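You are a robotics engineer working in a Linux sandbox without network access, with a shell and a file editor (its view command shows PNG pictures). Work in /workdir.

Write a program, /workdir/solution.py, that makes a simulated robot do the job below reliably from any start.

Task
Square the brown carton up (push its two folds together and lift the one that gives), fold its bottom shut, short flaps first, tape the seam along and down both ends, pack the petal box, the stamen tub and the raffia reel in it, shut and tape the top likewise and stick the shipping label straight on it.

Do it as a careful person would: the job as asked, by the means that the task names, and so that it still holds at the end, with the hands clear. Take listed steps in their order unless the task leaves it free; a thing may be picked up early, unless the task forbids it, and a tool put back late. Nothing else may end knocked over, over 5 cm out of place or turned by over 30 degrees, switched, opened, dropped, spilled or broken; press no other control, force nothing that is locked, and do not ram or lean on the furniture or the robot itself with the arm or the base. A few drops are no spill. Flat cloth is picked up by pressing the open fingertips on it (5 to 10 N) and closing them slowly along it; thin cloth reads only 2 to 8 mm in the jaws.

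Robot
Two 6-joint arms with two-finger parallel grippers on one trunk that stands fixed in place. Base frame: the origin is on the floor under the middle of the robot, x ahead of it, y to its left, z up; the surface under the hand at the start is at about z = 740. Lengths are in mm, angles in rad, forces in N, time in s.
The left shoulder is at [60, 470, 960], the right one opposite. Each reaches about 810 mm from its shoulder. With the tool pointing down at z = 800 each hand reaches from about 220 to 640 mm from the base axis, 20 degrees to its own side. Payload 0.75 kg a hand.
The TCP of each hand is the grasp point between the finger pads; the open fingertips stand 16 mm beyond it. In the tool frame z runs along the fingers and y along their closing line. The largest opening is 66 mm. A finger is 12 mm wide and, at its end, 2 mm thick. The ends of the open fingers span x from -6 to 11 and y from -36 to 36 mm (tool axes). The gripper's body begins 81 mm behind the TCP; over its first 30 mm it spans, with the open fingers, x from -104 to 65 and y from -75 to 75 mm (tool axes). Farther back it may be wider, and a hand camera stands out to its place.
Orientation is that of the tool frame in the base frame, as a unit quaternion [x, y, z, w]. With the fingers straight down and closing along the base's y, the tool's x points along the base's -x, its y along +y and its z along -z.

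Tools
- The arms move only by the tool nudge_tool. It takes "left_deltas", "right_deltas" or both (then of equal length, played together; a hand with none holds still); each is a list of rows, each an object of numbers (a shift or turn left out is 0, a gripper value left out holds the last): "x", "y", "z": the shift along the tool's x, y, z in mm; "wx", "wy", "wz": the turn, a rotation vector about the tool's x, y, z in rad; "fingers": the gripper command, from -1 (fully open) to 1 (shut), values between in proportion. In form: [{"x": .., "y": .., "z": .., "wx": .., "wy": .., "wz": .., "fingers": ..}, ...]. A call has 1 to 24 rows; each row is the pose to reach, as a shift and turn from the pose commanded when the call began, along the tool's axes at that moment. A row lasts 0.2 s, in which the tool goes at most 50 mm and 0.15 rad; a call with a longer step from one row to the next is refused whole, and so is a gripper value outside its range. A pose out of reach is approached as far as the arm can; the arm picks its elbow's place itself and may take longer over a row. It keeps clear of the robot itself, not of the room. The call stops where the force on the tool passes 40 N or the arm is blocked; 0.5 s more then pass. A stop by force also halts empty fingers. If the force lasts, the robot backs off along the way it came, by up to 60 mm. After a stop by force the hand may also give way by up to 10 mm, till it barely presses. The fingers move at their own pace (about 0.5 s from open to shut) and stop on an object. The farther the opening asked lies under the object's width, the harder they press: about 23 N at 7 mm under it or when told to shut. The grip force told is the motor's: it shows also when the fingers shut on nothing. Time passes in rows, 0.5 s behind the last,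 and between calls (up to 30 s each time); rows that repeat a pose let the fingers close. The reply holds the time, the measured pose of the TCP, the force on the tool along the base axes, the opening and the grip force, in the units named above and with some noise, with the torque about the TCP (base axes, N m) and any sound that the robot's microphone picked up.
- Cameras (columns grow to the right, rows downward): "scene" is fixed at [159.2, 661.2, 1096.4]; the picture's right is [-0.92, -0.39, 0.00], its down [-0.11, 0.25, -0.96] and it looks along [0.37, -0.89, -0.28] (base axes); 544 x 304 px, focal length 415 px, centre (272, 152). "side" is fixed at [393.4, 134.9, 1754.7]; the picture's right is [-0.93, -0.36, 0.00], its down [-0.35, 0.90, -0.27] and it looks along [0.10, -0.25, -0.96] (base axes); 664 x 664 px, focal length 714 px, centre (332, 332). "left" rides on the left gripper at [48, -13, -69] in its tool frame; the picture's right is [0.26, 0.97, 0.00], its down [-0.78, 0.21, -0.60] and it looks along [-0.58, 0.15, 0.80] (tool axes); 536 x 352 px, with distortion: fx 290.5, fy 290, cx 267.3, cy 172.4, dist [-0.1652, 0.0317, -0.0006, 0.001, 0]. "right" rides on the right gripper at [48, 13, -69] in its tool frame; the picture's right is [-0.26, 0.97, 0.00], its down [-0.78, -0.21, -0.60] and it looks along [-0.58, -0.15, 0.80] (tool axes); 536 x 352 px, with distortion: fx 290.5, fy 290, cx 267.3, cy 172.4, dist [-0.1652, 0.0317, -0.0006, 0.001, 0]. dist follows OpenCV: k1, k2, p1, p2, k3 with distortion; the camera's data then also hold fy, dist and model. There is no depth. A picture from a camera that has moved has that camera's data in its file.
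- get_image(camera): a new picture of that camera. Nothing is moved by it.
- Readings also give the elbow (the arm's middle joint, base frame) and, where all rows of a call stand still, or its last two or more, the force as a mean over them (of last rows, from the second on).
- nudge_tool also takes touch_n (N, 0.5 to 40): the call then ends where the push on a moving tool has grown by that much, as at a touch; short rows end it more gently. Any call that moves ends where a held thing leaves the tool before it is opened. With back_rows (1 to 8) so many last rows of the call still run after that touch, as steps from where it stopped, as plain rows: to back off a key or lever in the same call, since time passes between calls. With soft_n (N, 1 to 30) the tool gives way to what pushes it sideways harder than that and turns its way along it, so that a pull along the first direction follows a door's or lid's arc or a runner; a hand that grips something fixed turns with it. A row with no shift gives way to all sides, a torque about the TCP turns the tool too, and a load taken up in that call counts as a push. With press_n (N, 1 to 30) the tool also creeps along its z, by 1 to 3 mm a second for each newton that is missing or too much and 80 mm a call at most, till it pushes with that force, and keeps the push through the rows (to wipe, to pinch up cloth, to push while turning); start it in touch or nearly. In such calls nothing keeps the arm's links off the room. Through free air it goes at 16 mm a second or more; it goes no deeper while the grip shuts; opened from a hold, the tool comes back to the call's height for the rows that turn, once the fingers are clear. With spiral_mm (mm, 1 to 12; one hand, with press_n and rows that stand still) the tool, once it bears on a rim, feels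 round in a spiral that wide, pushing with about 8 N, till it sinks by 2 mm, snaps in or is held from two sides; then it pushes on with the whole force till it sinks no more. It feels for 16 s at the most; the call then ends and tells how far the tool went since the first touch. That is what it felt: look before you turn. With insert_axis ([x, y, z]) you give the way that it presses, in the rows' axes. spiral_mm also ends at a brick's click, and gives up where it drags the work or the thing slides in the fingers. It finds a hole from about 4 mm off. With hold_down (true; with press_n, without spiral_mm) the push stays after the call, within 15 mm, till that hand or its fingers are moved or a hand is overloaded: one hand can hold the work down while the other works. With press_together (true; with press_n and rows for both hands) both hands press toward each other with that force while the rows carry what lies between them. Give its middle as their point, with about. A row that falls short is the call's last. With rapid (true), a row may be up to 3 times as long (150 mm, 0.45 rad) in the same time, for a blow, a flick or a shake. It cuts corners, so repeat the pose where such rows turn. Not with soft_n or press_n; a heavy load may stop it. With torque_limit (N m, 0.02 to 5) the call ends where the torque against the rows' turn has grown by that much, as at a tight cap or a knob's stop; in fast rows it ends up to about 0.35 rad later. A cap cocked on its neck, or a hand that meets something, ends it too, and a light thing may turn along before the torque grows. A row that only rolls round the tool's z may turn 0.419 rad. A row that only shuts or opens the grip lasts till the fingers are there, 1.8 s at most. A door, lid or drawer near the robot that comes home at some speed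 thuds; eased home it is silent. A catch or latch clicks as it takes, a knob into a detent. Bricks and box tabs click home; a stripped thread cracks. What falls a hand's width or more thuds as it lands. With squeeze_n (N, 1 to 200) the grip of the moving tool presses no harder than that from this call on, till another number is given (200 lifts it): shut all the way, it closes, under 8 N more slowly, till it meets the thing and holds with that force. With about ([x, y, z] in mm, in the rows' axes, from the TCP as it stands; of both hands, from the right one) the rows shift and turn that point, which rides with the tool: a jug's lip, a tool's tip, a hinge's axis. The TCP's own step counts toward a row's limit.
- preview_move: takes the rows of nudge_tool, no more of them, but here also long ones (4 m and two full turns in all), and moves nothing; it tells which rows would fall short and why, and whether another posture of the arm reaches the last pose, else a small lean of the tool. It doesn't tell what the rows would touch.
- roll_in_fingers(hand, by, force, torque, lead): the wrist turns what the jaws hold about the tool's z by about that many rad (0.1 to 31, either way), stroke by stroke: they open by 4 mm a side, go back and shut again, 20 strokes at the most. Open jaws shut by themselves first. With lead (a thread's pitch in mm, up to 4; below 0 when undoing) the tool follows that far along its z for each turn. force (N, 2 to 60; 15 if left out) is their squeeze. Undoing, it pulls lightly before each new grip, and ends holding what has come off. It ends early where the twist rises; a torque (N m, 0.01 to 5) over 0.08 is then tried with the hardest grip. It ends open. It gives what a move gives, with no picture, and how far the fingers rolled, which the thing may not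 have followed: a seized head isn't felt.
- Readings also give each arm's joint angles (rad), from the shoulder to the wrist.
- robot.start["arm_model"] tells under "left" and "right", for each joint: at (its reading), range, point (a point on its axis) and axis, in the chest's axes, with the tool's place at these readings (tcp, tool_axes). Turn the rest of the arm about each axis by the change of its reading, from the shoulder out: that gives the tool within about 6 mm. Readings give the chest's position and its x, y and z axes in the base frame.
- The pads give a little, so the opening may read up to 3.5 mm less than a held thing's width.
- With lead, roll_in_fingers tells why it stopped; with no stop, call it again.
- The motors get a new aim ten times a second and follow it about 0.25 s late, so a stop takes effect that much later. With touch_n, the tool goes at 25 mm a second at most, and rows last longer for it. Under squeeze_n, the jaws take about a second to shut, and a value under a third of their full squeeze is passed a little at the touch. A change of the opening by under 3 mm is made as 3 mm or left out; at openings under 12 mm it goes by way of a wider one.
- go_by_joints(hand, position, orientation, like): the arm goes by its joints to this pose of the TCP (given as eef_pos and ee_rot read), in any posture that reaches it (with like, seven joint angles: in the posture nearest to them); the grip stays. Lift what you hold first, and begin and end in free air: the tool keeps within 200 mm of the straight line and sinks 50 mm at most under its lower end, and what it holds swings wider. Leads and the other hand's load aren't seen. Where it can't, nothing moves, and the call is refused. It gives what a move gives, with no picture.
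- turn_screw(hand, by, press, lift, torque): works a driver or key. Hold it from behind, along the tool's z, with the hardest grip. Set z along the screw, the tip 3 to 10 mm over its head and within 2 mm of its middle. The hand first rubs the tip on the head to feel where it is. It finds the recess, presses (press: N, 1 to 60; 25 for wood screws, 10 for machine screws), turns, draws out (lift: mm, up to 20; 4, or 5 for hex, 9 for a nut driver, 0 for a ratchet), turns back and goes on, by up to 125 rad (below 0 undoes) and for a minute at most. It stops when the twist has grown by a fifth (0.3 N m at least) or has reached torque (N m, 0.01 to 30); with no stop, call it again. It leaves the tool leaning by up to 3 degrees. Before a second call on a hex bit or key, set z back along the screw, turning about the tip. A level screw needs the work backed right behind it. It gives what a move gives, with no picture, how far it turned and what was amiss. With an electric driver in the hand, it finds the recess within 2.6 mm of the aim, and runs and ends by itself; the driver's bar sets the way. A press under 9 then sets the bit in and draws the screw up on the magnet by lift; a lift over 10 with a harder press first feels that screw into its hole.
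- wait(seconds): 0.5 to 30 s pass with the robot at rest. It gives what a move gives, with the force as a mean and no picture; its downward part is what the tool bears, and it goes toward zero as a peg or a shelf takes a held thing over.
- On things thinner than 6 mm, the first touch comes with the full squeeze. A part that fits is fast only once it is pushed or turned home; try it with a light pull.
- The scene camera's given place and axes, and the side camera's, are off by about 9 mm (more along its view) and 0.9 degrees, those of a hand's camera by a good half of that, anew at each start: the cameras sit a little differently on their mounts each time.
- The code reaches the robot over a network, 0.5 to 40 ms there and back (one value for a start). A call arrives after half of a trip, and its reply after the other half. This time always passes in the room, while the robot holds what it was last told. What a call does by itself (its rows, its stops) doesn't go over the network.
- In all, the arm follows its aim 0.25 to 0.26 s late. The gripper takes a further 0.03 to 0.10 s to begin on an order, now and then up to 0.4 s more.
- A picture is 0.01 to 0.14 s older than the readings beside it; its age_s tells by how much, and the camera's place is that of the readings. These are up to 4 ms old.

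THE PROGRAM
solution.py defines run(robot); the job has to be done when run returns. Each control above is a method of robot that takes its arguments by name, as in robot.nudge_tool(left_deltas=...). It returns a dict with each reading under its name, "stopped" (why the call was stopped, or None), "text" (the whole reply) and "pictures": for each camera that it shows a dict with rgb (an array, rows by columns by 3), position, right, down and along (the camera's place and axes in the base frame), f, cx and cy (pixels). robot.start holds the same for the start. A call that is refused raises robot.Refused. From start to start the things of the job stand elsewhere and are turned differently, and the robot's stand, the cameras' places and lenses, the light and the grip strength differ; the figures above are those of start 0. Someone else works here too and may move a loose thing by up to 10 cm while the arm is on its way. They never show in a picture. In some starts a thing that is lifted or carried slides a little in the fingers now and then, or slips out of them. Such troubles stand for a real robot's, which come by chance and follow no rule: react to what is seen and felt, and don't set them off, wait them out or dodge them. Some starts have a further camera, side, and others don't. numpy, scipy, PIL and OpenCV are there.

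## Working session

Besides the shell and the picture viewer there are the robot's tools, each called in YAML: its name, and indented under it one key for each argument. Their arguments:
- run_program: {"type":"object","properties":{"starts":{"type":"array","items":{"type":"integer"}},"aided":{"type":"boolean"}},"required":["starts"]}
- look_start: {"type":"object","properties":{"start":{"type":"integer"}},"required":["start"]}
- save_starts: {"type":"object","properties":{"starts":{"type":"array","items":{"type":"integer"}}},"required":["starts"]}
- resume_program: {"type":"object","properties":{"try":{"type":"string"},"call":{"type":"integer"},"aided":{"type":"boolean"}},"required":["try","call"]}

Start 0 reads:
time_s: 0.0
left_eef_pos: [331.3, 124.9, 1048.0]
left_ee_rot: [0.0, 1.0, 0.004, -0.004]
left_wrist_force: [0.3, -0.7, 0.0]
left_ft_torque: [0.03, -0.02, 0.0]
left_gripper_width: 66.0
left_gripper_force: 0.2
left_joint angles: [0.904, 0.288, 0.0, 1.227, 0.002, 1.641, 0.902]
left_elbow: [148.1, 358.1, 1231.0]
right_eef_pos: [369.1, -197.2, 1042.5]
right_ee_rot: [-0.001, 1.0, -0.004, -0.003]
right_wrist_force: [-0.3, -0.7, 1.1]
right_ft_torque: [0.02, -0.01, 0.02]
right_gripper_width: 66.0
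right_gripper_force: 0.1
right_joint angles: [0.724, 0.187, 0.0, 1.389, -0.002, 1.576, 0.723]
right_elbow: [146.0, -394.2, 1244.1]
chest position: [-0.1, 0.0, 960.2]
chest axes: [[1.0, 0.0004, 0.0], [-0.0004, 1.0, 0.0], [0.0, 0.0, 1.0]]
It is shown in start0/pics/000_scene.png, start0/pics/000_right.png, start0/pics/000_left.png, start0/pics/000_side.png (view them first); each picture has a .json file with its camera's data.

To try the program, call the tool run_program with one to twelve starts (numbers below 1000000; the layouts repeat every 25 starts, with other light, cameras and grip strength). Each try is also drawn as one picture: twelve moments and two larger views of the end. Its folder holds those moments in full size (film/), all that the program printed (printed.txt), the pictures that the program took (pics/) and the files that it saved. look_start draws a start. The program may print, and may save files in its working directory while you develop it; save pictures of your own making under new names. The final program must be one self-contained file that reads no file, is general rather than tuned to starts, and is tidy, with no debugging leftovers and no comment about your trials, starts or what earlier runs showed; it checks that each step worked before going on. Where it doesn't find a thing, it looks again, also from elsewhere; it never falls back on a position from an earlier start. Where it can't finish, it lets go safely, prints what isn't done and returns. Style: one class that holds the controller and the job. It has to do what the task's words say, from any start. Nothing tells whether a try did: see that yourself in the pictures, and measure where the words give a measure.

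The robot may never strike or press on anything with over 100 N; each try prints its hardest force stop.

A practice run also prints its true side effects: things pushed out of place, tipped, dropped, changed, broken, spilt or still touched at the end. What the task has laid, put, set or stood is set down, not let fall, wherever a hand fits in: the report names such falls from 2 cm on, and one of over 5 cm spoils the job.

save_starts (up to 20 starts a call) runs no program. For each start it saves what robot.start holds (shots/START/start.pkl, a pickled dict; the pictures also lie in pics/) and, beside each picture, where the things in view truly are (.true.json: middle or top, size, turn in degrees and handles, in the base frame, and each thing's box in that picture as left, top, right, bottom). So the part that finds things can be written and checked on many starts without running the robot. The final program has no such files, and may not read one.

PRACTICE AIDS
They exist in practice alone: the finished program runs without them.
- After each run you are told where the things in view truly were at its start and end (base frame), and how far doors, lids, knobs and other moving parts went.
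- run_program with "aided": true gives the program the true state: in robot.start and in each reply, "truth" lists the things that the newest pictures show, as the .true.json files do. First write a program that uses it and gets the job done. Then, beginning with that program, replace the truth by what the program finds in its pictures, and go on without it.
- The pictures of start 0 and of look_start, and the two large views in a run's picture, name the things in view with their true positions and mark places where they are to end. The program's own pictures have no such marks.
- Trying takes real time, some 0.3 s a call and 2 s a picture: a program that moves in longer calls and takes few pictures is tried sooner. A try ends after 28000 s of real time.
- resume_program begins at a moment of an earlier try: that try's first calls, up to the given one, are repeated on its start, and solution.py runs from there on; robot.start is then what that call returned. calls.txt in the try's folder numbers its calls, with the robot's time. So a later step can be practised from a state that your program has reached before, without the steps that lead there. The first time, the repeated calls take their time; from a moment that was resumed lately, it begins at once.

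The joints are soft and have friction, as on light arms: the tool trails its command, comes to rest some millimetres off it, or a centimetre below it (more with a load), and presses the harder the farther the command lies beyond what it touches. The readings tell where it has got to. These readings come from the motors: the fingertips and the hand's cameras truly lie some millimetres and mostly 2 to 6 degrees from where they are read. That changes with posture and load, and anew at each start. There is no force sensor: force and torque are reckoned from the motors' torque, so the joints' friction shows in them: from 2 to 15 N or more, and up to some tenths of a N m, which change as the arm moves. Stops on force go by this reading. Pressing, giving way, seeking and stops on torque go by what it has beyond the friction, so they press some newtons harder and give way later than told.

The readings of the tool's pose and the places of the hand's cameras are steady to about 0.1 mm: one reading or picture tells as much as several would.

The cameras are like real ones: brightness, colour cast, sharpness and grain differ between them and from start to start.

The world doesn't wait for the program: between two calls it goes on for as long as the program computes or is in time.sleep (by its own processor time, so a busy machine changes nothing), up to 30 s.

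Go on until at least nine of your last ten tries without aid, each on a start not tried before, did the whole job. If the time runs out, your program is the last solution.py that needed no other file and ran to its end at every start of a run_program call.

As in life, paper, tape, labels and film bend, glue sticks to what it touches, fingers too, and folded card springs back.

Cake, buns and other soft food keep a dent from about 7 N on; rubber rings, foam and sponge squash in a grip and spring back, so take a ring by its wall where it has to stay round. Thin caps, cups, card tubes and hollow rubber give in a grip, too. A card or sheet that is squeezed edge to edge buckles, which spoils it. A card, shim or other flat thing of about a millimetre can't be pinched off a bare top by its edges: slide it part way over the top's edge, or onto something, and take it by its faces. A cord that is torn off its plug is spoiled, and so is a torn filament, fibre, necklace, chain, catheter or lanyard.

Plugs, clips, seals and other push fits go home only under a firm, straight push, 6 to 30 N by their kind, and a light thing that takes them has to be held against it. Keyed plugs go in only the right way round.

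```bash
cd /workdir; ls -laR . | head -50; cat start0/pics/*.json; nproc; free -g; python3 -c "import cv2, scipy, numpy; print(cv2.__version__, scipy.__version__, numpy.__version__)"; pip list 2>/dev/null
```

```text
.:
total 16
drwxr-xr-x  4 agent agent 4096 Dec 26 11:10 .
drwxr-xr-x 22 root  root  4096 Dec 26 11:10 ..
drwxr-xr-x  2 agent agent 4096 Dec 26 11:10 pics
drwxr-xr-x  3 agent agent 4096 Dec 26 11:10 start0

./pics:
total 8
drwxr-xr-x 2 agent agent 4096 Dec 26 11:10 .
drwxr-xr-x 4 agent agent 4096 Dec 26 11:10 ..

./start0:
total 12
drwxr-xr-x 3 agent agent 4096 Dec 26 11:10 .
drwxr-xr-x 4 agent agent 4096 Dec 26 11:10 ..
drwxr-xr-x 2 agent agent 4096 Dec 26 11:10 pics

./start0/pics:
total 1492
drwxr-xr-x 2 agent agent   4096 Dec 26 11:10 .
drwxr-xr-x 3 agent agent   4096 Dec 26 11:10 ..
-rw-r--r-- 1 agent agent    273 Jan  1  1970 000_left.json
-rw-r--r-- 1 agent agent 238717 Jan  1  1970 000_left.png
-rw-r--r-- 1 agent agent    276 Jan  1  1970 000_right.json
-rw-r--r-- 1 agent agent 278331 Jan  1  1970 000_right.png
-rw-r--r-- 1 agent agent    196 Jan  1  1970 000_scene.json
-rw-r--r-- 1 agent agent 231926 Jan  1  1970 000_scene.png
-rw-r--r-- 1 agent agent    194 Jan  1  1970 000_side.json
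-rw-r--r-- 1 agent agent 747881 Jan  1  1970 000_side.png
{"position": [284.0, 111.3, 1117.7], "right": [-0.2573, 0.9663, 0.0118], "down": [0.7801, 0.2005, 0.5926], "along": [0.5703, 0.1617, -0.8054], "f": 290.5, "cx": 267.3, "cy": 172.4, "fy": 290.0, "dist": [-0.1652, 0.0317, -0.0006, 0.001, 0], "model": "radial", "age_s": 0.02}{"position": [321.9, -183.3, 1111.9], "right": [0.2537, 0.9672, -0.0086], "down": [0.7791, -0.199, 0.5944], "along": [0.5733, -0.1575, -0.8041], "f": 290.5, "cx": 267.3, "cy": 172.4, "fy": 290.0, "dist": [-0.1652, 0.0317, -0.0006, 0.001, 0], "model": "radial", "age_s": 0.027}{"position": [159.2, 661.2, 1096.4], "right": [-0.9215, -0.3884, 0.0], "down": [-0.107, 0.2539, -0.9613], "along": [0.3734, -0.8858, -0.2755], "f": 414.6, "cx": 272.0, "cy": 152.0, "age_s": 0.067}{"position": [393.4, 134.9, 1754.7], "right": [-0.9333, -0.359, 0.0], "down": [-0.346, 0.8994, -0.267], "along": [0.0959, -0.2492, -0.9637], "f": 713.9, "cx": 332.0, "cy": 332.0, "age_s": 0.066}2
               total        used        free      shared  buff/cache   available
Mem:               3           0           3           0           0           3
Swap:              0           0           0
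4.12.0 1.16.1 2.3.5
```

View /workdir/start0/pics/000_scene.png

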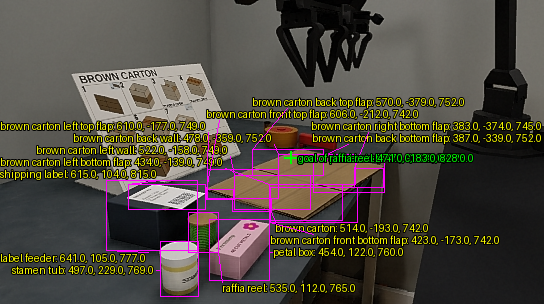

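View /workdir/start0/pics/000_side.png

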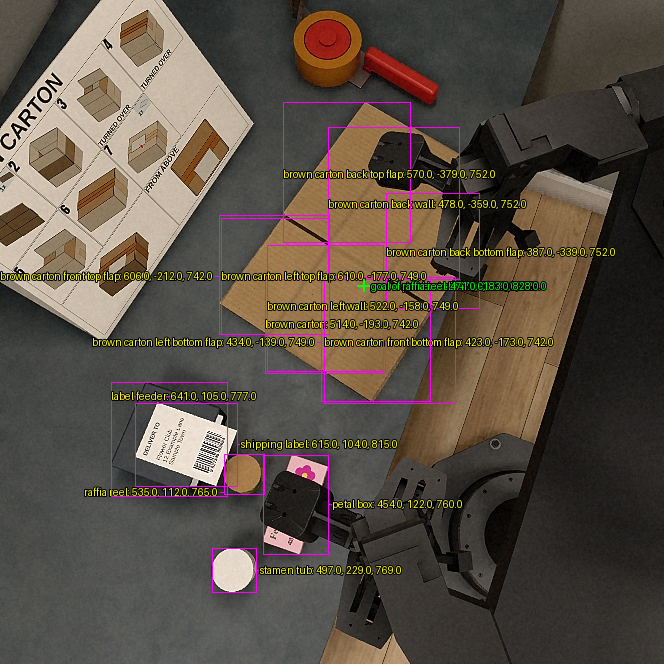

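View /workdir/start0/pics/000_left.png

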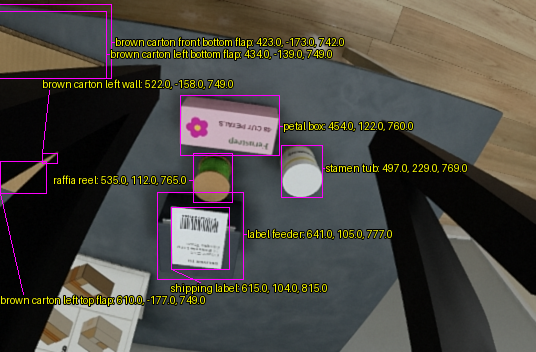

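View /workdir/start0/pics/000_right.png

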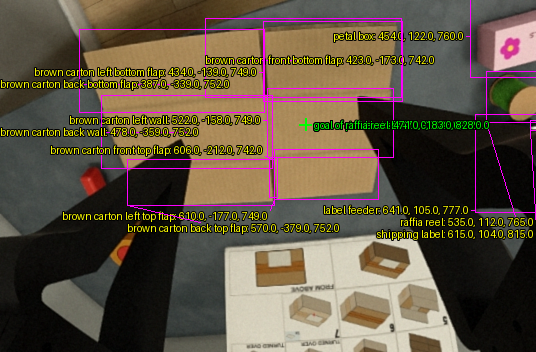

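save_starts:
  starts: [0,1,2,3,4,5,6,7,8,9,10,11,12,13,14,15,16,17,18,19]

```text
shots/0: start.pkl, pics/000_scene.true.json, pics/000_right.true.json, pics/000_left.true.json, pics/000_side.true.json
shots/1: start.pkl, pics/000_scene.true.json, pics/000_right.true.json, pics/000_left.true.json, pics/000_side.true.json
shots/2: start.pkl, pics/000_scene.true.json, pics/000_right.true.json, pics/000_left.true.json, pics/000_side.true.json
shots/3: start.pkl, pics/000_scene.true.json, pics/000_right.true.json, pics/000_left.true.json, pics/000_side.true.json
shots/4: start.pkl, pics/000_scene.true.json, pics/000_right.true.json, pics/000_left.true.json, pics/000_side.true.json
shots/5: start.pkl, pics/000_scene.true.json, pics/000_right.true.json, pics/000_left.true.json, pics/000_side.true.json
shots/6: start.pkl, pics/000_scene.true.json, pics/000_right.true.json, pics/000_left.true.json, pics/000_side.true.json
shots/7: start.pkl, pics/000_scene.true.json, pics/000_right.true.json, pics/000_left.true.json, pics/000_side.true.json
shots/8: start.pkl, pics/000_scene.true.json, pics/000_right.true.json, pics/000_left.true.json, pics/000_side.true.json
shots/9: start.pkl, pics/000_scene.true.json, pics/000_right.true.json, pics/000_left.true.json, pics/000_side.true.json
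shots/10: start.pkl, pics/000_scene.true.json, pics/000_right.true.json, pics/000_left.true.json, pics/000_side.true.json
shots/11: start.pkl, pics/000_scene.true.json, pics/000_right.true.json, pics/000_left.true.json, pics/000_side.true.json
shots/12: start.pkl, pics/000_scene.true.json, pics/000_right.true.json, pics/000_left.true.json, pics/000_side.true.json
shots/13: start.pkl, pics/000_scene.true.json, pics/000_right.true.json, pics/000_left.true.json, pics/000_side.true.json
shots/14: start.pkl, pics/000_scene.true.json, pics/000_right.true.json, pics/000_left.true.json, pics/000_side.true.json
shots/15: start.pkl, pics/000_scene.true.json, pics/000_right.true.json, pics/000_left.true.json, pics/000_side.true.json
shots/16: start.pkl, pics/000_scene.true.json, pics/000_right.true.json, pics/000_left.true.json, pics/000_side.true.json
shots/17: start.pkl, pics/000_scene.true.json, pics/000_right.true.json, pics/000_left.true.json, pics/000_side.true.json
shots/18: start.pkl, pics/000_scene.true.json, pics/000_right.true.json, pics/000_left.true.json, pics/000_side.true.json
shots/19: start.pkl, pics/000_scene.true.json, pics/000_right.true.json, pics/000_left.true.json, pics/000_side.true.json
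```

save_starts:
  starts: [20,21,22,23,24,25,26,27,28,29]

```text
shots/20: start.pkl, pics/000_scene.true.json, pics/000_right.true.json, pics/000_left.true.json, pics/000_side.true.json
shots/21: start.pkl, pics/000_scene.true.json, pics/000_right.true.json, pics/000_left.true.json, pics/000_side.true.json
shots/22: start.pkl, pics/000_scene.true.json, pics/000_right.true.json, pics/000_left.true.json, pics/000_side.true.json
shots/23: start.pkl, pics/000_scene.true.json, pics/000_right.true.json, pics/000_left.true.json, pics/000_side.true.json
shots/24: start.pkl, pics/000_scene.true.json, pics/000_right.true.json, pics/000_left.true.json, pics/000_side.true.json
shots/25: start.pkl, pics/000_scene.true.json, pics/000_right.true.json, pics/000_left.true.json, pics/000_side.true.json
shots/26: start.pkl, pics/000_scene.true.json, pics/000_right.true.json, pics/000_left.true.json, pics/000_side.true.json
shots/27: start.pkl, pics/000_scene.true.json, pics/000_right.true.json, pics/000_left.true.json, pics/000_side.true.json
shots/28: start.pkl, pics/000_scene.true.json, pics/000_right.true.json, pics/000_left.true.json, pics/000_side.true.json
shots/29: start.pkl, pics/000_scene.true.json, pics/000_right.true.json, pics/000_left.true.json, pics/000_side.true.json
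```

```bash
cd /workdir; ls shots/0 shots/0/pics; python3 -c "
import json
print(json.dumps(json.load(open('shots/0/pics/000_side.true.json')),indent=None))
import pickle
d=pickle.load(open('shots/0/start.pkl','rb'))
for k,v in d.items():
    if k=='pictures':
        for c,p in v.items(): print(c,{a:(b if a!='rgb' else b.shape) for a,b in p.items()})
    else: print(k,':',v)
"
```

```text
shots/0:
pics
start.pkl

shots/0/pics:
000_left.json
000_left.png
000_left.true.json
000_right.json
000_right.png
000_right.true.json
000_scene.json
000_scene.png
000_scene.true.json
000_side.json
000_side.png
000_side.true.json
{"time_s": 0.0, "things": [{"name": "brown carton", "centre": [514.0, -193.0, 742.0], "size": [240.0, 101.0, 4.0], "yaw": -102.0, "tilt": 0, "foot_top_z": [740.0, 743.0], "box": [265, 279, 385, 373]}, {"name": "petal box", "centre": [454.0, 122.0, 760.0], "size": [120.0, 52.0, 40.0], "yaw": -87.0, "tilt": 0, "foot_top_z": [740.0, 780.0], "box": [263, 455, 328, 554]}, {"name": "brown carton inside", "top": [471.0, -183.0, 828.0], "size": [228.0, 158.0], "yaw": -102.0}, {"name": "stamen tub", "centre": [497.0, 229.0, 769.0], "size": [53.0, 53.0, 58.0], "yaw": -86.0, "tilt": 0, "foot_top_z": [740.0, 798.0], "box": [212, 548, 256, 592]}, {"name": "raffia reel", "centre": [535.0, 112.0, 765.0], "size": [48.0, 48.0, 51.0], "yaw": -92.0, "tilt": 0, "foot_top_z": [740.0, 791.0], "box": [224, 454, 264, 494]}, {"name": "shipping label", "centre": [615.0, 104.0, 815.0], "size": [76.0, 114.0, 0.0], "yaw": -88.0, "tilt": 0, "foot_top_z": [814.0, 816.0], "box": [135, 403, 237, 486]}, {"name": "brown carton front bottom flap", "centre": [423.0, -173.0, 742.0], "handles": [[397.0, -127.0, 742.0]], "moves": "turns", "axis": [0.21, 0.98, 0.0], "pivot": [465.0, -182.0, 742.0],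 "now": 0.0, "shut_open": [90.0, 0.0], "box": [324, 277, 455, 403]}, {"name": "brown carton left bottom flap", "centre": [434.0, -139.0, 749.0], "handles": [[394.0, -159.0, 750.0]], "moves": "turns", "axis": [-0.21, -0.98, 0.03], "pivot": [476.0, -148.0, 749.0], "now": 0.0, "shut_open": [90.0, 0.0], "box": [321, 279, 430, 401]}, {"name": "brown carton back bottom flap", "centre": [387.0, -339.0, 752.0], "handles": [[345.0, -370.0, 752.0]], "moves": "turns", "axis": [-0.21, -0.98, 0.0], "pivot": [429.0, -348.0, 752.0], "now": 0.0, "shut_open": [90.0, 0.0], "box": [386, 193, 479, 308]}, {"name": "brown carton left wall", "centre": [522.0, -158.0, 749.0], "moves": "turns", "axis": [-0.98, 0.21, 0.0], "pivot": [504.0, -241.0, 750.0], "now": 2.0, "shut_open": [90.0, 0.0], "box": [267, 245, 383, 371]}, {"name": "brown carton right bottom flap", "centre": [383.0, -374.0, 745.0], "handles": [[355.0, -340.0, 744.0]], "moves": "turns", "axis": [0.21, 0.98, -0.03], "pivot": [425.0, -383.0, 745.0], "now": -0.0, "shut_open": [90.0, 0.0]}, {"name": "brown carton back wall", "centre": [478.0, -359.0, 752.0], "moves": "turns", "axis": [-0.98, 0.21, 0.0], "pivot": [453.0, -476.0, 750.0], "now": 178.0, "shut_open": [90.0, 0.0], "box": [328, 127, 459, 279]}, {"name": "brown carton left top flap", "centre": [610.0, -177.0, 749.0], "handles": [[644.0, -185.0, 749.0]], "moves": "turns", "axis": [0.21, 0.98, -0.03], "pivot": [567.0, -168.0, 749.0], "now": 0.0, "shut_open": [90.0, 0.0], "box": [221, 218, 329, 334]}, {"name": "brown carton front top flap", "centre": [606.0, -212.0, 742.0], "handles": [[640.0, -220.0, 742.0]], "moves": "turns", "axis": [-0.21, -0.98, 0.0], "pivot": [564.0, -203.0, 742.0], "now": 0.0, "shut_open": [90.0, 0.0], "box": [219, 215, 329, 334]}, {"name": "brown carton back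 top flap", "centre": [570.0, -379.0, 752.0], "handles": [[604.0, -386.0, 752.0]], "moves": "turns", "axis": [0.21, 0.98, 0.0], "pivot": [528.0, -369.0, 752.0], "now": 0.0, "shut_open": [90.0, 0.0], "box": [283, 102, 410, 242]}, {"name": "label feeder", "centre": [641.0, 105.0, 777.0], "size": [120.0, 118.0, 75.0], "yaw": -88.0, "tilt": 0, "foot_top_z": [740.0, 815.0], "box": [111, 382, 227, 496]}]}
stopped : None
text : time_s: 0.0
left_eef_pos: [331.3, 124.9, 1048.0]
left_ee_rot: [0.0, 1.0, 0.004, -0.004]
left_wrist_force: [0.3, -0.7, 0.0]
left_ft_torque: [0.03, -0.02, 0.0]
left_gripper_width: 66.0
left_gripper_force: 0.2
left_joint angles: [0.904, 0.288, 0.0, 1.227, 0.002, 1.641, 0.902]
left_elbow: [148.1, 358.1, 1231.0]
right_eef_pos: [369.1, -197.2, 1042.5]
right_ee_rot: [-0.001, 1.0, -0.004, -0.003]
right_wrist_force: [-0.3, -0.7, 1.1]
right_ft_torque: [0.02, -0.01, 0.02]
right_gripper_width: 66.0
right_gripper_force: 0.1
right_joint angles: [0.724, 0.187, 0.0, 1.389, -0.002, 1.576, 0.723]
right_elbow: [146.0, -394.2, 1244.1]
chest position: [-0.1, 0.0, 960.2]
chest axes: [[1.0, 0.0004, 0.0], [-0.0004, 1.0, 0.0], [0.0, 0.0, 1.0]]
time_s : 0.0
left_eef_pos : [331.3, 124.9, 1048.0]
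left_ee_rot : [0.0, 1.0, 0.004, -0.004]
left_wrist_force : [0.3, -0.7, 0.0]
left_ft_torque : [0.03, -0.02, 0.0]
left_gripper_width : 66.0
left_gripper_force : 0.2
left_joint angles : [0.904, 0.288, 0.0, 1.227, 0.002, 1.641, 0.902]
left_elbow : [148.1, 358.1, 1231.0]
right_eef_pos : [369.1, -197.2, 1042.5]
right_ee_rot : [-0.001, 1.0, -0.004, -0.003]
right_wrist_force : [-0.3, -0.7, 1.1]
right_ft_torque : [0.02, -0.01, 0.02]
right_gripper_width : 66.0
right_gripper_force : 0.1
right_joint angles : [0.724, 0.187, 0.0, 1.389, -0.002, 1.576, 0.723]
right_elbow : [146.0, -394.2, 1244.1]
chest position : [-0.1, 0.0, 960.2]
chest axes : [[1.0, 0.0004, 0.0], [-0.0004, 1.0, 0.0], [0.0, 0.0, 1.0]]
scene {'position': array([ 159.2,  661.2, 1096.4]), 'right': array([-0.9215, -0.3884,  0.    ]), 'down': array([-0.107 ,  0.2539, -0.9613]), 'along': array([ 0.3734, -0.8858, -0.2755]), 'f': 414.6, 'cx': 272.0, 'cy': 152.0, 'age_s': 0.067, 'rgb': (304, 544, 3)}
right {'position': array([ 321.9, -183.3, 1111.9]), 'right': array([ 0.2537,  0.9672, -0.0086]), 'down': array([ 0.7791, -0.199 ,  0.5944]), 'along': array([ 0.5733, -0.1575, -0.8041]), 'f': 290.5, 'cx': 267.3, 'cy': 172.4, 'fy': 290.0, 'dist': array([-0.1652,  0.0317, -0.0006,  0.001 ,  0.    ]), 'model': 'radial', 'age_s': 0.027, 'rgb': (352, 536, 3)}
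left {'position': array([ 284. ,  111.3, 1117.7]), 'right': array([-0.2573,  0.9663,  0.0118]), 'down': array([0.7801, 0.2005, 0.5926]), 'along': array([ 0.5703,  0.1617, -0.8054]), 'f': 290.5, 'cx': 267.3, 'cy': 172.4, 'fy': 290.0, 'dist': array([-0.1652,  0.0317, -0.0006,  0.001 ,  0.    ]), 'model': 'radial', 'age_s': 0.02, 'rgb': (352, 536, 3)}
side {'position': array([ 393.4,  134.9, 1754.7]), 'right': array([-0.9333, -0.359 ,  0.    ]), 'down': array([-0.346 ,  0.8994, -0.267 ]), 'along': array([ 0.0959, -0.2492, -0.9637]), 'f': 713.9, 'cx': 332.0, 'cy': 332.0, 'age_s': 0.066, 'rgb': (664, 664, 3)}
arm_model : {'left': {'at': [0.90408, 0.28728, 0.0, 1.22679, 0.00175, 1.64061, 0.90303], 'range': [[-3.05433, 3.05433], [-1.81514, 1.22173], [0.0, 0.0], [0.03491, 3.10669], [-3.05433, 3.05433], [-1.8326, 2.19911], [-3.05433, 3.05433]], 'point': [[60.0, 470.0, -48.0], [60.0, 470.0, 0.0], [60.0, 470.0, 0.0], [147.9, 358.3, 270.8], [271.4, 201.4, 282.2], [333.1, 122.9, 287.8], [332.1, 123.9, 183.1]], 'axis': [[0.0, 0.0, -1.0], [0.7858, 0.6184, 0.0], [0.0, 0.0, 0.0], [0.7858, 0.6184, 0.0], [-0.6174, 0.7846, -0.0566], [0.7859, 0.6184, -0.0018], [0.0095, -0.0092, 0.9999]], 'slides': [False, False, False, False, False, False, False], 'tcp': [331.3, 124.8, 88.1], 'tool_axes': [[-1.0, 0.0002, 0.0087], [0.0003, 1.0, 0.0092], [-0.0087, 0.0092, -0.9999]]}, 'right': {'at': [0.72449, 0.18727, 0.0, 1.38876, -0.00227, 1.57621, 0.72309], 'range': [[-3.05433, 3.05433], [-1.81514, 1.22173], [0.0, 0.0], [0.03491, 3.10669], [-3.05433, 3.05433], [-1.8326, 2.19911], [-3.05433, 3.05433]], 'point': [[60.0, -470.0, -48.1], [60.0, -470.0, 0.0], [60.0, -470.0, 0.0], [145.6, -394.2, 283.7], [295.4, -261.6, 282.6], [370.3, -195.4, 282.1], [369.6, -196.3, 177.4]], 'axis': [[0.0, 0.0, 1.0], [-0.6628, 0.7488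, 0.0], [0.0, 0.0, 0.0], [-0.6628, 0.7488, 0.0], [0.7488, 0.6628, -0.0052], [-0.6628, 0.7488, -0.0023], [-0.0064, -0.0088, -0.9999]], 'slides': [False, False, False, False, False, False, False], 'tcp': [369.1, -197.1, 82.4], 'tool_axes': [[-1.0, -0.0007, 0.0056], [-0.0008, 1.0, -0.0088], [-0.0056, -0.0088, -0.9999]]}}
```

View /workdir/shots/0/pics/000_side.png

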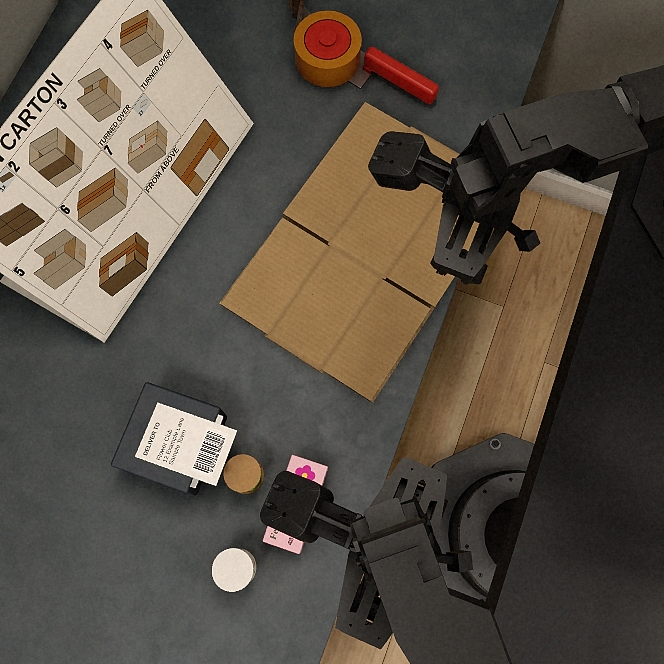

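```bash
cd /workdir; mkdir -p tmp; cat > tmp/mont.py <<'E'
import cv2, numpy as np, sys
def mont(files, cols, scale=1.0, labels=None):
    ims=[]
    for i,f in enumerate(files):
        im=cv2.imread(f) if isinstance(f,str) else f
        if im is None: im=np.zeros_like(ims[0]) if ims else np.zeros((100,100,3),np.uint8)
        else:
            im=cv2.resize(im,None,fx=scale,fy=scale,interpolation=cv2.INTER_AREA if scale<1 else cv2.INTER_CUBIC)
        if labels: cv2.putText(im,str(labels[i]),(4,16),cv2.FONT_HERSHEY_SIMPLEX,0.55,(0,255,255),2)
        ims.append(im)
    h=max(i.shape[0] for i in ims); w=max(i.shape[1] for i in ims)
    rows=(len(ims)+cols-1)//cols
    M=np.zeros((rows*h,cols*w,3),np.uint8)
    for k,im in enumerate(ims):
        M[(k//cols)*h:(k//cols)*h+im.shape[0],(k%cols)*w:(k%cols)*w+im.shape[1]]=im
    return M
E
python3 -c "
import sys; sys.path.insert(0,'tmp')
from mont import *
cv2.imwrite('tmp/m1.png',mont([f'shots/{i}/pics/000_side.png' for i in range(12)],4,0.62,list(range(12))))
cv2.imwrite('tmp/m2.png',mont([f'shots/{i}/pics/000_side.png' for i in range(12,25)],5,0.55,list(range(12,25))))
"
python3 - <<'E'
import json,pickle
for s in range(30):
    T={}
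    for c in ['scene','side','left','right']:
        for t in json.load(open(f'/workdir/shots/{s}/pics/000_{c}.true.json'))['things']: T[t['name']]=t
    d=pickle.load(open(f'/workdir/shots/{s}/start.pkl','rb'))
    print(s, list(d['pictures']), d['left_eef_pos'], d['right_eef_pos'], d['chest position'])
    print('    ', '; '.join(f"{n}:{[int(v) for v in t.get('centre',t.get('top'))]} {[int(v) for v in t['size']]} {t['yaw']}" for n,t in T.items() if 'size' in t))
E
```

```text
0 ['scene', 'right', 'left', 'side'] [331.3, 124.9, 1048.0] [369.1, -197.2, 1042.5] [-0.1, 0.0, 960.2]
     brown carton:[514, -193, 742] [240, 101, 4] -102.0; petal box:[454, 122, 760] [120, 52, 40] -87.0; brown carton inside:[471, -183, 828] [228, 158] -102.0; stamen tub:[497, 229, 769] [53, 53, 58] -86.0; raffia reel:[535, 112, 765] [48, 48, 51] -92.0; shipping label:[615, 104, 815] [76, 114, 0] -88.0; label feeder:[641, 105, 777] [120, 118, 75] -88.0
1 ['scene', 'right', 'left', 'side'] [272.3, 101.2, 1081.1] [306.7, -178.0, 1093.0] [-0.1, -0.0, 960.1]
     brown carton:[392, -128, 742] [240, 101, 4] -73.0; petal box:[318, 168, 760] [120, 52, 40] 165.0; brown carton inside:[349, -141, 828] [228, 158] -73.0; stamen tub:[459, 186, 769] [53, 53, 58] -103.0; raffia reel:[439, 83, 765] [48, 48, 51] -80.0; shipping label:[582, 106, 815] [76, 114, 0] -65.0
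2 ['scene', 'right', 'left', 'side'] [287.8, 39.9, 1052.5] [353.1, -224.3, 1078.6] [0.0, -0.1, 960.2]
     brown carton:[435, -215, 742] [240, 101, 4] -90.0; petal box:[303, 22, 760] [120, 52, 40] 111.0; brown carton inside:[390, -215, 828] [228, 158] -90.0; stamen tub:[425, 115, 769] [53, 53, 58] -90.0; raffia reel:[425, 15, 765] [48, 48, 51] -90.0; shipping label:[549, 55, 815] [76, 114, 0] -90.0; label feeder:[575, 55, 777] [120, 118, 75] -90.0
3 ['scene', 'right', 'left', 'side'] [324.5, 141.9, 1049.2] [415.1, -239.3, 1018.6] [-0.1, -0.1, 960.0]
     brown carton:[535, -165, 742] [240, 101, 4] -90.0; petal box:[419, 85, 760] [120, 52, 40] -38.0; brown carton inside:[490, -165, 828] [228, 158] -90.0; stamen tub:[525, 165, 769] [53, 53, 58] -90.0; raffia reel:[525, 65, 765] [48, 48, 51] -90.0; shipping label:[649, 105, 815] [76, 114, 0] -90.0; red tape gun:[560, -570, 769] [307, 125, 58] 0.0
4 ['scene', 'right', 'left', 'side'] [265.2, 119.1, 1075.0] [322.9, -144.4, 1031.4] [0.1, -0.0, 960.0]
     brown carton:[481, -191, 742] [240, 101, 4] -87.0; petal box:[329, 209, 760] [120, 52, 40] -116.0; brown carton inside:[436, -193, 828] [228, 158] -87.0; stamen tub:[429, 209, 769] [53, 53, 58] -80.0; raffia reel:[428, 103, 765] [48, 48, 51] -81.0; shipping label:[535, 132, 815] [76, 114, 0] -56.0; label feeder:[557, 146, 777] [120, 118, 75] -56.0
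5 ['scene', 'right', 'left', 'side'] [290.0, 11.6, 1048.8] [344.5, -310.5, 1029.4] [-0.1, -0.1, 959.8]
     brown carton:[434, -282, 742] [240, 101, 4] -63.0; petal box:[373, 84, 760] [120, 52, 40] -75.0; brown carton inside:[395, -302, 828] [228, 158] -63.0; stamen tub:[506, 104, 769] [53, 53, 58] -87.0; raffia reel:[495, 5, 765] [48, 48, 51] -96.0; shipping label:[590, 54, 815] [76, 114, 0] -89.0; label feeder:[616, 55, 777] [120, 118, 75] -89.0; red tape gun:[516, -620, 769] [307, 125, 58] -14.0
6 ['scene', 'right', 'left', 'side'] [281.4, 72.0, 1048.3] [345.2, -234.9, 1021.1] [0.0, 0.1, 960.2]
     brown carton:[499, -199, 742] [240, 101, 4] -75.0; petal box:[378, 9, 760] [120, 52, 40] -88.0; brown carton inside:[456, -211, 828] [228, 158] -75.0; stamen tub:[474, 130, 769] [53, 53, 58] -70.0; raffia reel:[483, 28, 765] [48, 48, 51] -87.0; shipping label:[562, 56, 815] [76, 114, 0] -89.0; label feeder:[588, 56, 777] [120, 118, 75] -89.0
7 ['scene', 'right', 'left', 'side'] [271.2, 104.5, 1075.7] [308.5, -174.4, 1086.4] [0.1, 0.2, 960.1]
     brown carton:[458, -187, 742] [240, 101, 4] -89.0; petal box:[320, 163, 760] [120, 52, 40] -93.0; brown carton inside:[413, -187, 828] [228, 158] -89.0; stamen tub:[453, 169, 769] [53, 53, 58] -104.0; raffia reel:[391, 57, 765] [48, 48, 51] -75.0; shipping label:[567, 79, 815] [76, 114, 0] -70.0; label feeder:[592, 88, 777] [120, 118, 75] -70.0
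8 ['scene', 'right', 'left', 'side'] [273.8, 93.8, 1076.7] [357.4, -217.8, 1071.8] [0.2, 0.2, 960.0]
     brown carton:[395, -196, 742] [240, 101, 4] -91.0; petal box:[302, 76, 760] [120, 52, 40] -77.0; brown carton inside:[351, -195, 828] [228, 158] -91.0; stamen tub:[408, 180, 769] [53, 53, 58] -94.0; raffia reel:[400, 84, 765] [48, 48, 51] -88.0; shipping label:[535, 145, 815] [76, 114, 0] -112.0
9 ['scene', 'right', 'left', 'side'] [374.4, 288.1, 1081.3] [352.3, -31.8, 966.9] [0.1, -0.0, 959.8]
     brown carton:[433, -36, 742] [240, 101, 4] -104.0; petal box:[319, 286, 760] [120, 52, 40] -106.0; brown carton inside:[390, -25, 828] [228, 158] -104.0; stamen tub:[453, 343, 769] [53, 53, 58] -90.0; raffia reel:[442, 235, 765] [48, 48, 51] -84.0; shipping label:[560, 308, 815] [76, 114, 0] -118.0; label feeder:[583, 296, 777] [120, 118, 75] -118.0; carton leaflet:[776, -47, 873] [420, 193, 265] -77.0
10 ['scene', 'right', 'left', 'side'] [265.2, 117.7, 1078.5] [389.9, -150.0, 967.6] [-0.0, -0.0, 959.9]
     brown carton:[485, -115, 742] [240, 101, 4] -90.0; petal box:[375, 160, 760] [120, 52, 40] -90.0; brown carton inside:[440, -115, 828] [228, 158] -90.0; stamen tub:[475, 215, 769] [53, 53, 58] -90.0; raffia reel:[475, 115, 765] [48, 48, 51] -90.0; shipping label:[599, 155, 815] [76, 114, 0] -90.0; label feeder:[625, 155, 777] [120, 118, 75] -90.0; red tape gun:[510, -519, 769] [307, 125, 58] 0.0
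11 ['scene', 'right', 'left', 'side'] [351.0, 228.0, 1052.2] [273.5, -98.1, 1067.3] [0.2, 0.0, 960.0]
     brown carton:[516, -50, 742] [240, 101, 4] -86.0; petal box:[415, 263, 760] [120, 52, 40] 158.0; brown carton inside:[472, -53, 828] [228, 158] -86.0; stamen tub:[525, 265, 769] [53, 53, 58] -90.0; raffia reel:[496, 138, 765] [48, 48, 51] -93.0; shipping label:[622, 204, 815] [76, 114, 0] -103.0; label feeder:[647, 198, 777] [120, 118, 75] -103.0
12 ['scene', 'right', 'left', 'side'] [381.4, 170.8, 987.1] [401.7, -116.0, 966.8] [0.0, -0.0, 960.1]
     brown carton:[476, -81, 742] [240, 101, 4] -79.0; petal box:[322, 149, 760] [120, 52, 40] 53.0; brown carton inside:[433, -90, 828] [228, 158] -79.0; stamen tub:[442, 265, 769] [53, 53, 58] -89.0; raffia reel:[455, 192, 765] [48, 48, 51] -85.0; shipping label:[553, 159, 815] [76, 114, 0] -100.0; label feeder:[578, 155, 777] [120, 118, 75] -100.0; carton leaflet:[805, -189, 873] [420, 193, 265] -82.0
13 ['scene', 'right', 'left', 'side'] [318.1, 156.5, 1039.3] [339.2, -101.4, 1008.4] [-0.0, -0.3, 959.9]
     brown carton:[484, -89, 742] [240, 101, 4] -86.0; petal box:[368, 180, 760] [120, 52, 40] -25.0; brown carton inside:[440, -92, 828] [228, 158] -86.0; stamen tub:[475, 215, 769] [53, 53, 58] -90.0; raffia reel:[480, 81, 765] [48, 48, 51] -98.0; shipping label:[585, 124, 815] [76, 114, 0] -53.0; label feeder:[606, 140, 777] [120, 118, 75] -53.0
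14 ['scene', 'right', 'left', 'side'] [320.9, 150.2, 1028.5] [330.6, -127.0, 1016.0] [0.0, 0.1, 960.0]
     brown carton:[447, -156, 742] [240, 101, 4] -88.0; petal box:[325, 169, 760] [120, 52, 40] 121.0; brown carton inside:[403, -158, 828] [228, 158] -88.0; stamen tub:[452, 214, 769] [53, 53, 58] -97.0; raffia reel:[452, 108, 765] [48, 48, 51] -62.0; shipping label:[579, 133, 815] [76, 114, 0] -98.0; label feeder:[604, 130, 777] [120, 118, 75] -98.0
15 ['scene', 'right', 'left', 'side'] [337.4, 107.7, 1013.4] [372.3, -190.1, 1013.4] [0.0, 0.1, 960.0]
     brown carton:[500, -205, 742] [240, 101, 4] -105.0; petal box:[368, 117, 760] [120, 52, 40] 111.0; brown carton inside:[457, -193, 828] [228, 158] -105.0; stamen tub:[462, 167, 769] [53, 53, 58] -88.0; raffia reel:[485, 91, 765] [48, 48, 51] -95.0; shipping label:[630, 144, 815] [76, 114, 0] -109.0; label feeder:[654, 135, 777] [120, 118, 75] -109.0
16 ['scene', 'right', 'left', 'side'] [345.9, 75.0, 1016.3] [449.0, -391.3, 1022.4] [-0.2, -0.1, 960.1]
     brown carton:[403, -209, 742] [240, 101, 4] -60.0; petal box:[317, 122, 760] [120, 52, 40] 140.0; brown carton inside:[365, -231, 828] [228, 158] -60.0; stamen tub:[433, 101, 769] [53, 53, 58] -90.0; raffia reel:[391, -3, 765] [48, 48, 51] -89.0; shipping label:[515, 60, 815] [76, 114, 0] -89.0; label feeder:[541, 60, 777] [120, 118, 75] -89.0; carton leaflet:[757, -319, 873] [420, 193, 265] -83.0
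17 ['scene', 'right', 'left', 'side'] [331.2, 125.3, 1048.0] [312.2, -167.1, 1056.0] [0.0, 0.1, 960.1]
     brown carton:[507, -146, 742] [240, 101, 4] -96.0; petal box:[370, 206, 760] [120, 52, 40] 87.0; brown carton inside:[462, -141, 828] [228, 158] -96.0; stamen tub:[475, 244, 769] [53, 53, 58] -120.0; raffia reel:[468, 142, 765] [48, 48, 51] -73.0; shipping label:[573, 155, 815] [76, 114, 0] -77.0; label feeder:[598, 161, 777] [120, 118, 75] -77.0
18 ['scene', 'right', 'left', 'side'] [345.4, 77.1, 1029.8] [455.2, -310.2, 1002.9] [0.1, -0.2, 960.0]
     brown carton:[388, -218, 742] [240, 101, 4] -90.0; petal box:[321, 102, 760] [120, 52, 40] -147.0; brown carton inside:[344, -218, 828] [228, 158] -90.0; stamen tub:[401, 213, 769] [53, 53, 58] -102.0; raffia reel:[427, 90, 765] [48, 48, 51] -92.0; shipping label:[503, 118, 815] [76, 114, 0] -88.0; label feeder:[528, 119, 777] [120, 118, 75] -88.0; carton leaflet:[751, -230, 873] [420, 193, 265] -90.0
19 ['scene', 'right', 'left', 'side'] [345.3, 80.6, 1018.3] [357.3, -217.5, 1013.2] [-0.1, -0.1, 960.1]
     brown carton:[385, -165, 742] [240, 101, 4] -90.0; petal box:[304, 60, 760] [120, 52, 40] 82.0; brown carton inside:[340, -165, 828] [228, 158] -90.0; stamen tub:[375, 165, 769] [53, 53, 58] -90.0; raffia reel:[375, 65, 765] [48, 48, 51] -90.0; shipping label:[499, 105, 815] [76, 114, 0] -90.0; label feeder:[525, 105, 777] [120, 118, 75] -90.0; carton leaflet:[720, -225, 873] [420, 193, 265] -90.0
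20 ['scene', 'right', 'left', 'side'] [346.7, 72.9, 1029.6] [304.4, -181.1, 1087.7] [0.1, -0.1, 959.9]
     brown carton:[489, -201, 742] [240, 101, 4] -79.0; petal box:[418, 42, 760] [120, 52, 40] -170.0; brown carton inside:[445, -209, 828] [228, 158] -79.0; stamen tub:[502, 156, 769] [53, 53, 58] -113.0; raffia reel:[532, 41, 765] [48, 48, 51] -78.0; shipping label:[636, 147, 815] [76, 114, 0] -108.0; label feeder:[661, 139, 777] [120, 118, 75] -108.0
21 ['scene', 'right', 'left', 'side'] [269.0, 108.0, 1067.6] [413.0, -255.9, 997.5] [0.0, -0.0, 960.1]
     brown carton:[452, -134, 742] [240, 101, 4] -65.0; petal box:[323, 82, 760] [120, 52, 40] -92.0; brown carton inside:[411, -153, 828] [228, 158] -65.0; stamen tub:[422, 165, 769] [53, 53, 58] -99.0; raffia reel:[426, 85, 765] [48, 48, 51] -104.0; shipping label:[525, 128, 815] [76, 114, 0] -103.0; red tape gun:[468, -564, 769] [307, 125, 58] 10.0; label feeder:[551, 122, 777] [120, 118, 75] -103.0
22 ['scene', 'right', 'left', 'side'] [411.6, 286.4, 992.2] [343.9, -83.3, 1007.4] [0.0, -0.1, 960.0]
     brown carton:[435, -15, 742] [240, 101, 4] -90.0; petal box:[327, 303, 760] [120, 52, 40] -109.0; brown carton inside:[390, -15, 828] [228, 158] -90.0; stamen tub:[425, 315, 769] [53, 53, 58] -90.0; raffia reel:[425, 215, 765] [48, 48, 51] -90.0; shipping label:[549, 255, 815] [76, 114, 0] -90.0; label feeder:[575, 255, 777] [120, 118, 75] -90.0; red tape gun:[460, -419, 769] [307, 125, 58] 0.0
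23 ['scene', 'right', 'left', 'side'] [333.9, 117.3, 1008.1] [301.8, -185.3, 1094.1] [0.1, 0.3, 960.1]
     brown carton:[531, -194, 742] [240, 101, 4] -94.0; petal box:[375, 174, 760] [120, 52, 40] -63.0; brown carton inside:[487, -190, 828] [228, 158] -94.0; stamen tub:[474, 159, 769] [53, 53, 58] -74.0; raffia reel:[475, 39, 765] [48, 48, 51] -101.0; shipping label:[585, 87, 815] [76, 114, 0] -60.0; label feeder:[607, 100, 777] [120, 118, 75] -60.0
24 ['scene', 'right', 'left', 'side'] [378.7, 177.2, 966.8] [323.7, -143.1, 1032.6] [0.0, 0.1, 959.8]
     brown carton:[435, -107, 742] [240, 101, 4] -82.0; petal box:[359, 204, 760] [120, 52, 40] -75.0; brown carton inside:[391, -113, 828] [228, 158] -82.0; stamen tub:[497, 254, 769] [53, 53, 58] -88.0; raffia reel:[448, 132, 765] [48, 48, 51] -106.0; shipping label:[586, 195, 815] [76, 114, 0] -96.0; label feeder:[612, 192, 777] [120, 118, 75] -96.0
25 ['scene', 'right', 'left', 'side'] [327.3, 134.7, 1022.4] [325.6, -139.2, 1046.2] [-0.0, -0.1, 960.1]
     brown carton:[514, -193, 742] [240, 101, 4] -102.0; petal box:[454, 122, 760] [120, 52, 40] -87.0; brown carton inside:[471, -183, 828] [228, 158] -102.0; stamen tub:[498, 229, 769] [53, 53, 58] -86.0; raffia reel:[535, 112, 765] [48, 48, 51] -92.0; shipping label:[615, 104, 815] [76, 114, 0] -88.0; label feeder:[641, 105, 777] [120, 118, 75] -88.0
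26 ['scene', 'right', 'left', 'side'] [326.7, 137.3, 1012.6] [361.7, -210.8, 1062.6] [0.1, 0.2, 959.9]
     brown carton:[392, -128, 742] [240, 101, 4] -73.0; petal box:[318, 168, 760] [120, 52, 40] 165.0; brown carton inside:[349, -141, 828] [228, 158] -73.0; stamen tub:[459, 186, 769] [53, 53, 58] -103.0; raffia reel:[439, 83, 765] [48, 48, 51] -80.0; shipping label:[582, 106, 815] [76, 114, 0] -65.0; label feeder:[605, 117, 777] [120, 118, 75] -65.0
27 ['scene', 'right', 'left', 'side'] [349.6, 55.7, 965.7] [424.4, -276.5, 1035.2] [-0.2, -0.2, 960.2]
     brown carton:[435, -215, 742] [240, 101, 4] -90.0; petal box:[303, 22, 760] [120, 52, 40] 111.0; brown carton inside:[390, -215, 828] [228, 158] -90.0; stamen tub:[425, 115, 769] [53, 53, 58] -90.0; raffia reel:[425, 15, 765] [48, 48, 51] -90.0; shipping label:[549, 55, 815] [76, 114, 0] -90.0; label feeder:[575, 55, 777] [120, 118, 75] -90.0
28 ['scene', 'right', 'left', 'side'] [335.4, 113.7, 1050.0] [365.5, -204.1, 1041.7] [0.0, 0.1, 960.0]
     brown carton:[535, -165, 742] [240, 101, 4] -90.0; petal box:[419, 85, 760] [120, 52, 40] -38.0; brown carton inside:[490, -165, 828] [228, 158] -90.0; stamen tub:[525, 165, 769] [53, 53, 58] -90.0; raffia reel:[525, 65, 765] [48, 48, 51] -90.0; shipping label:[649, 105, 815] [76, 114, 0] -90.0; label feeder:[675, 105, 777] [120, 118, 75] -90.0
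29 ['scene', 'right', 'left', 'side'] [281.1, 71.7, 1055.7] [372.7, -188.4, 1012.4] [0.1, 0.0, 960.1]
     brown carton:[481, -191, 742] [240, 101, 4] -87.0; petal box:[329, 209, 760] [120, 52, 40] -116.0; brown carton inside:[436, -193, 828] [228, 158] -87.0; stamen tub:[429, 209, 769] [53, 53, 58] -80.0; raffia reel:[428, 103, 765] [48, 48, 51] -81.0; shipping label:[535, 132, 815] [76, 114, 0] -56.0; label feeder:[557, 146, 777] [120, 118, 75] -56.0
```

View /workdir/tmp/m1.png

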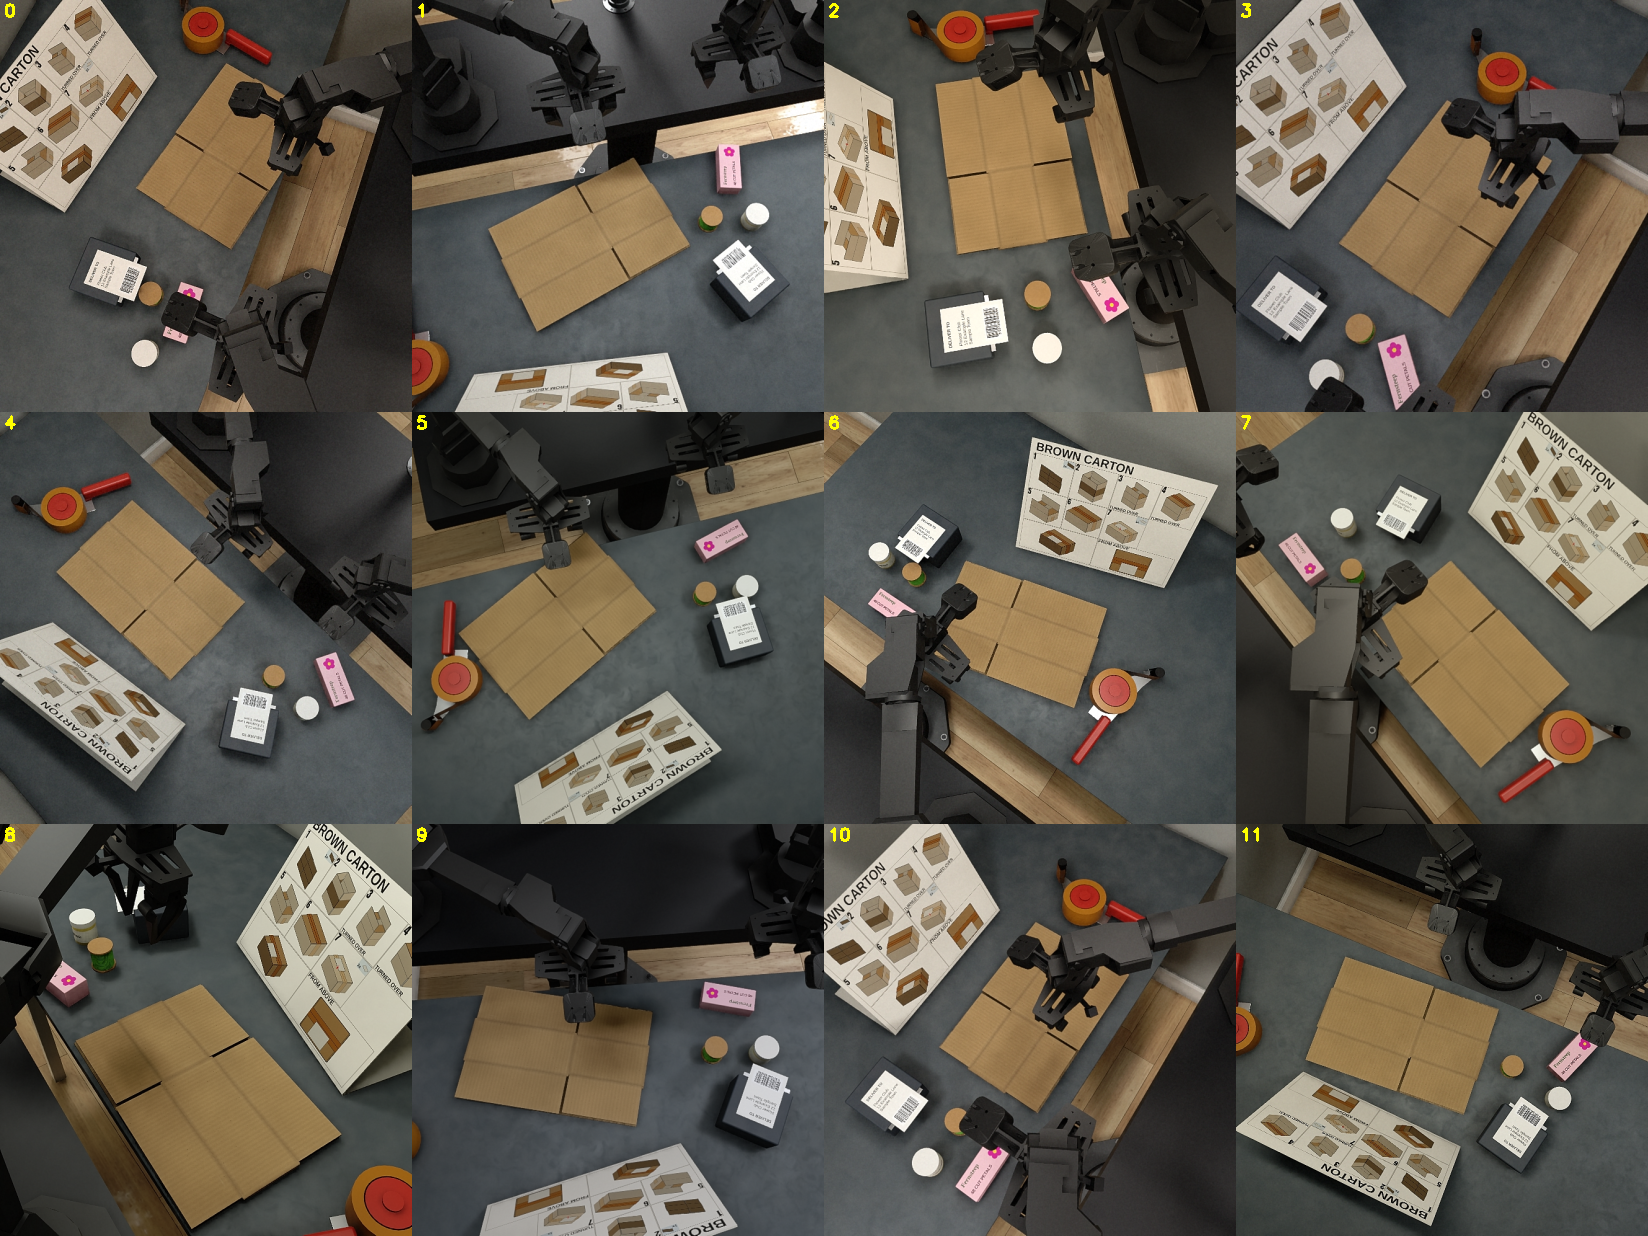

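```bash
cd /workdir; python3 -c "
import sys; sys.path.insert(0,'tmp')
from mont import *
a=cv2.imread('shots/6/pics/000_side.png')
cv2.imwrite('tmp/a.png',mont([a[30:300,300:650],a[380:600,370:580]],2,2.6))
cv2.imwrite('tmp/m2.png',mont([f'shots/{i}/pics/000_scene.png' for i in range(25)],5,0.65,list(range(25))))
"
```

```text
(no output)
```

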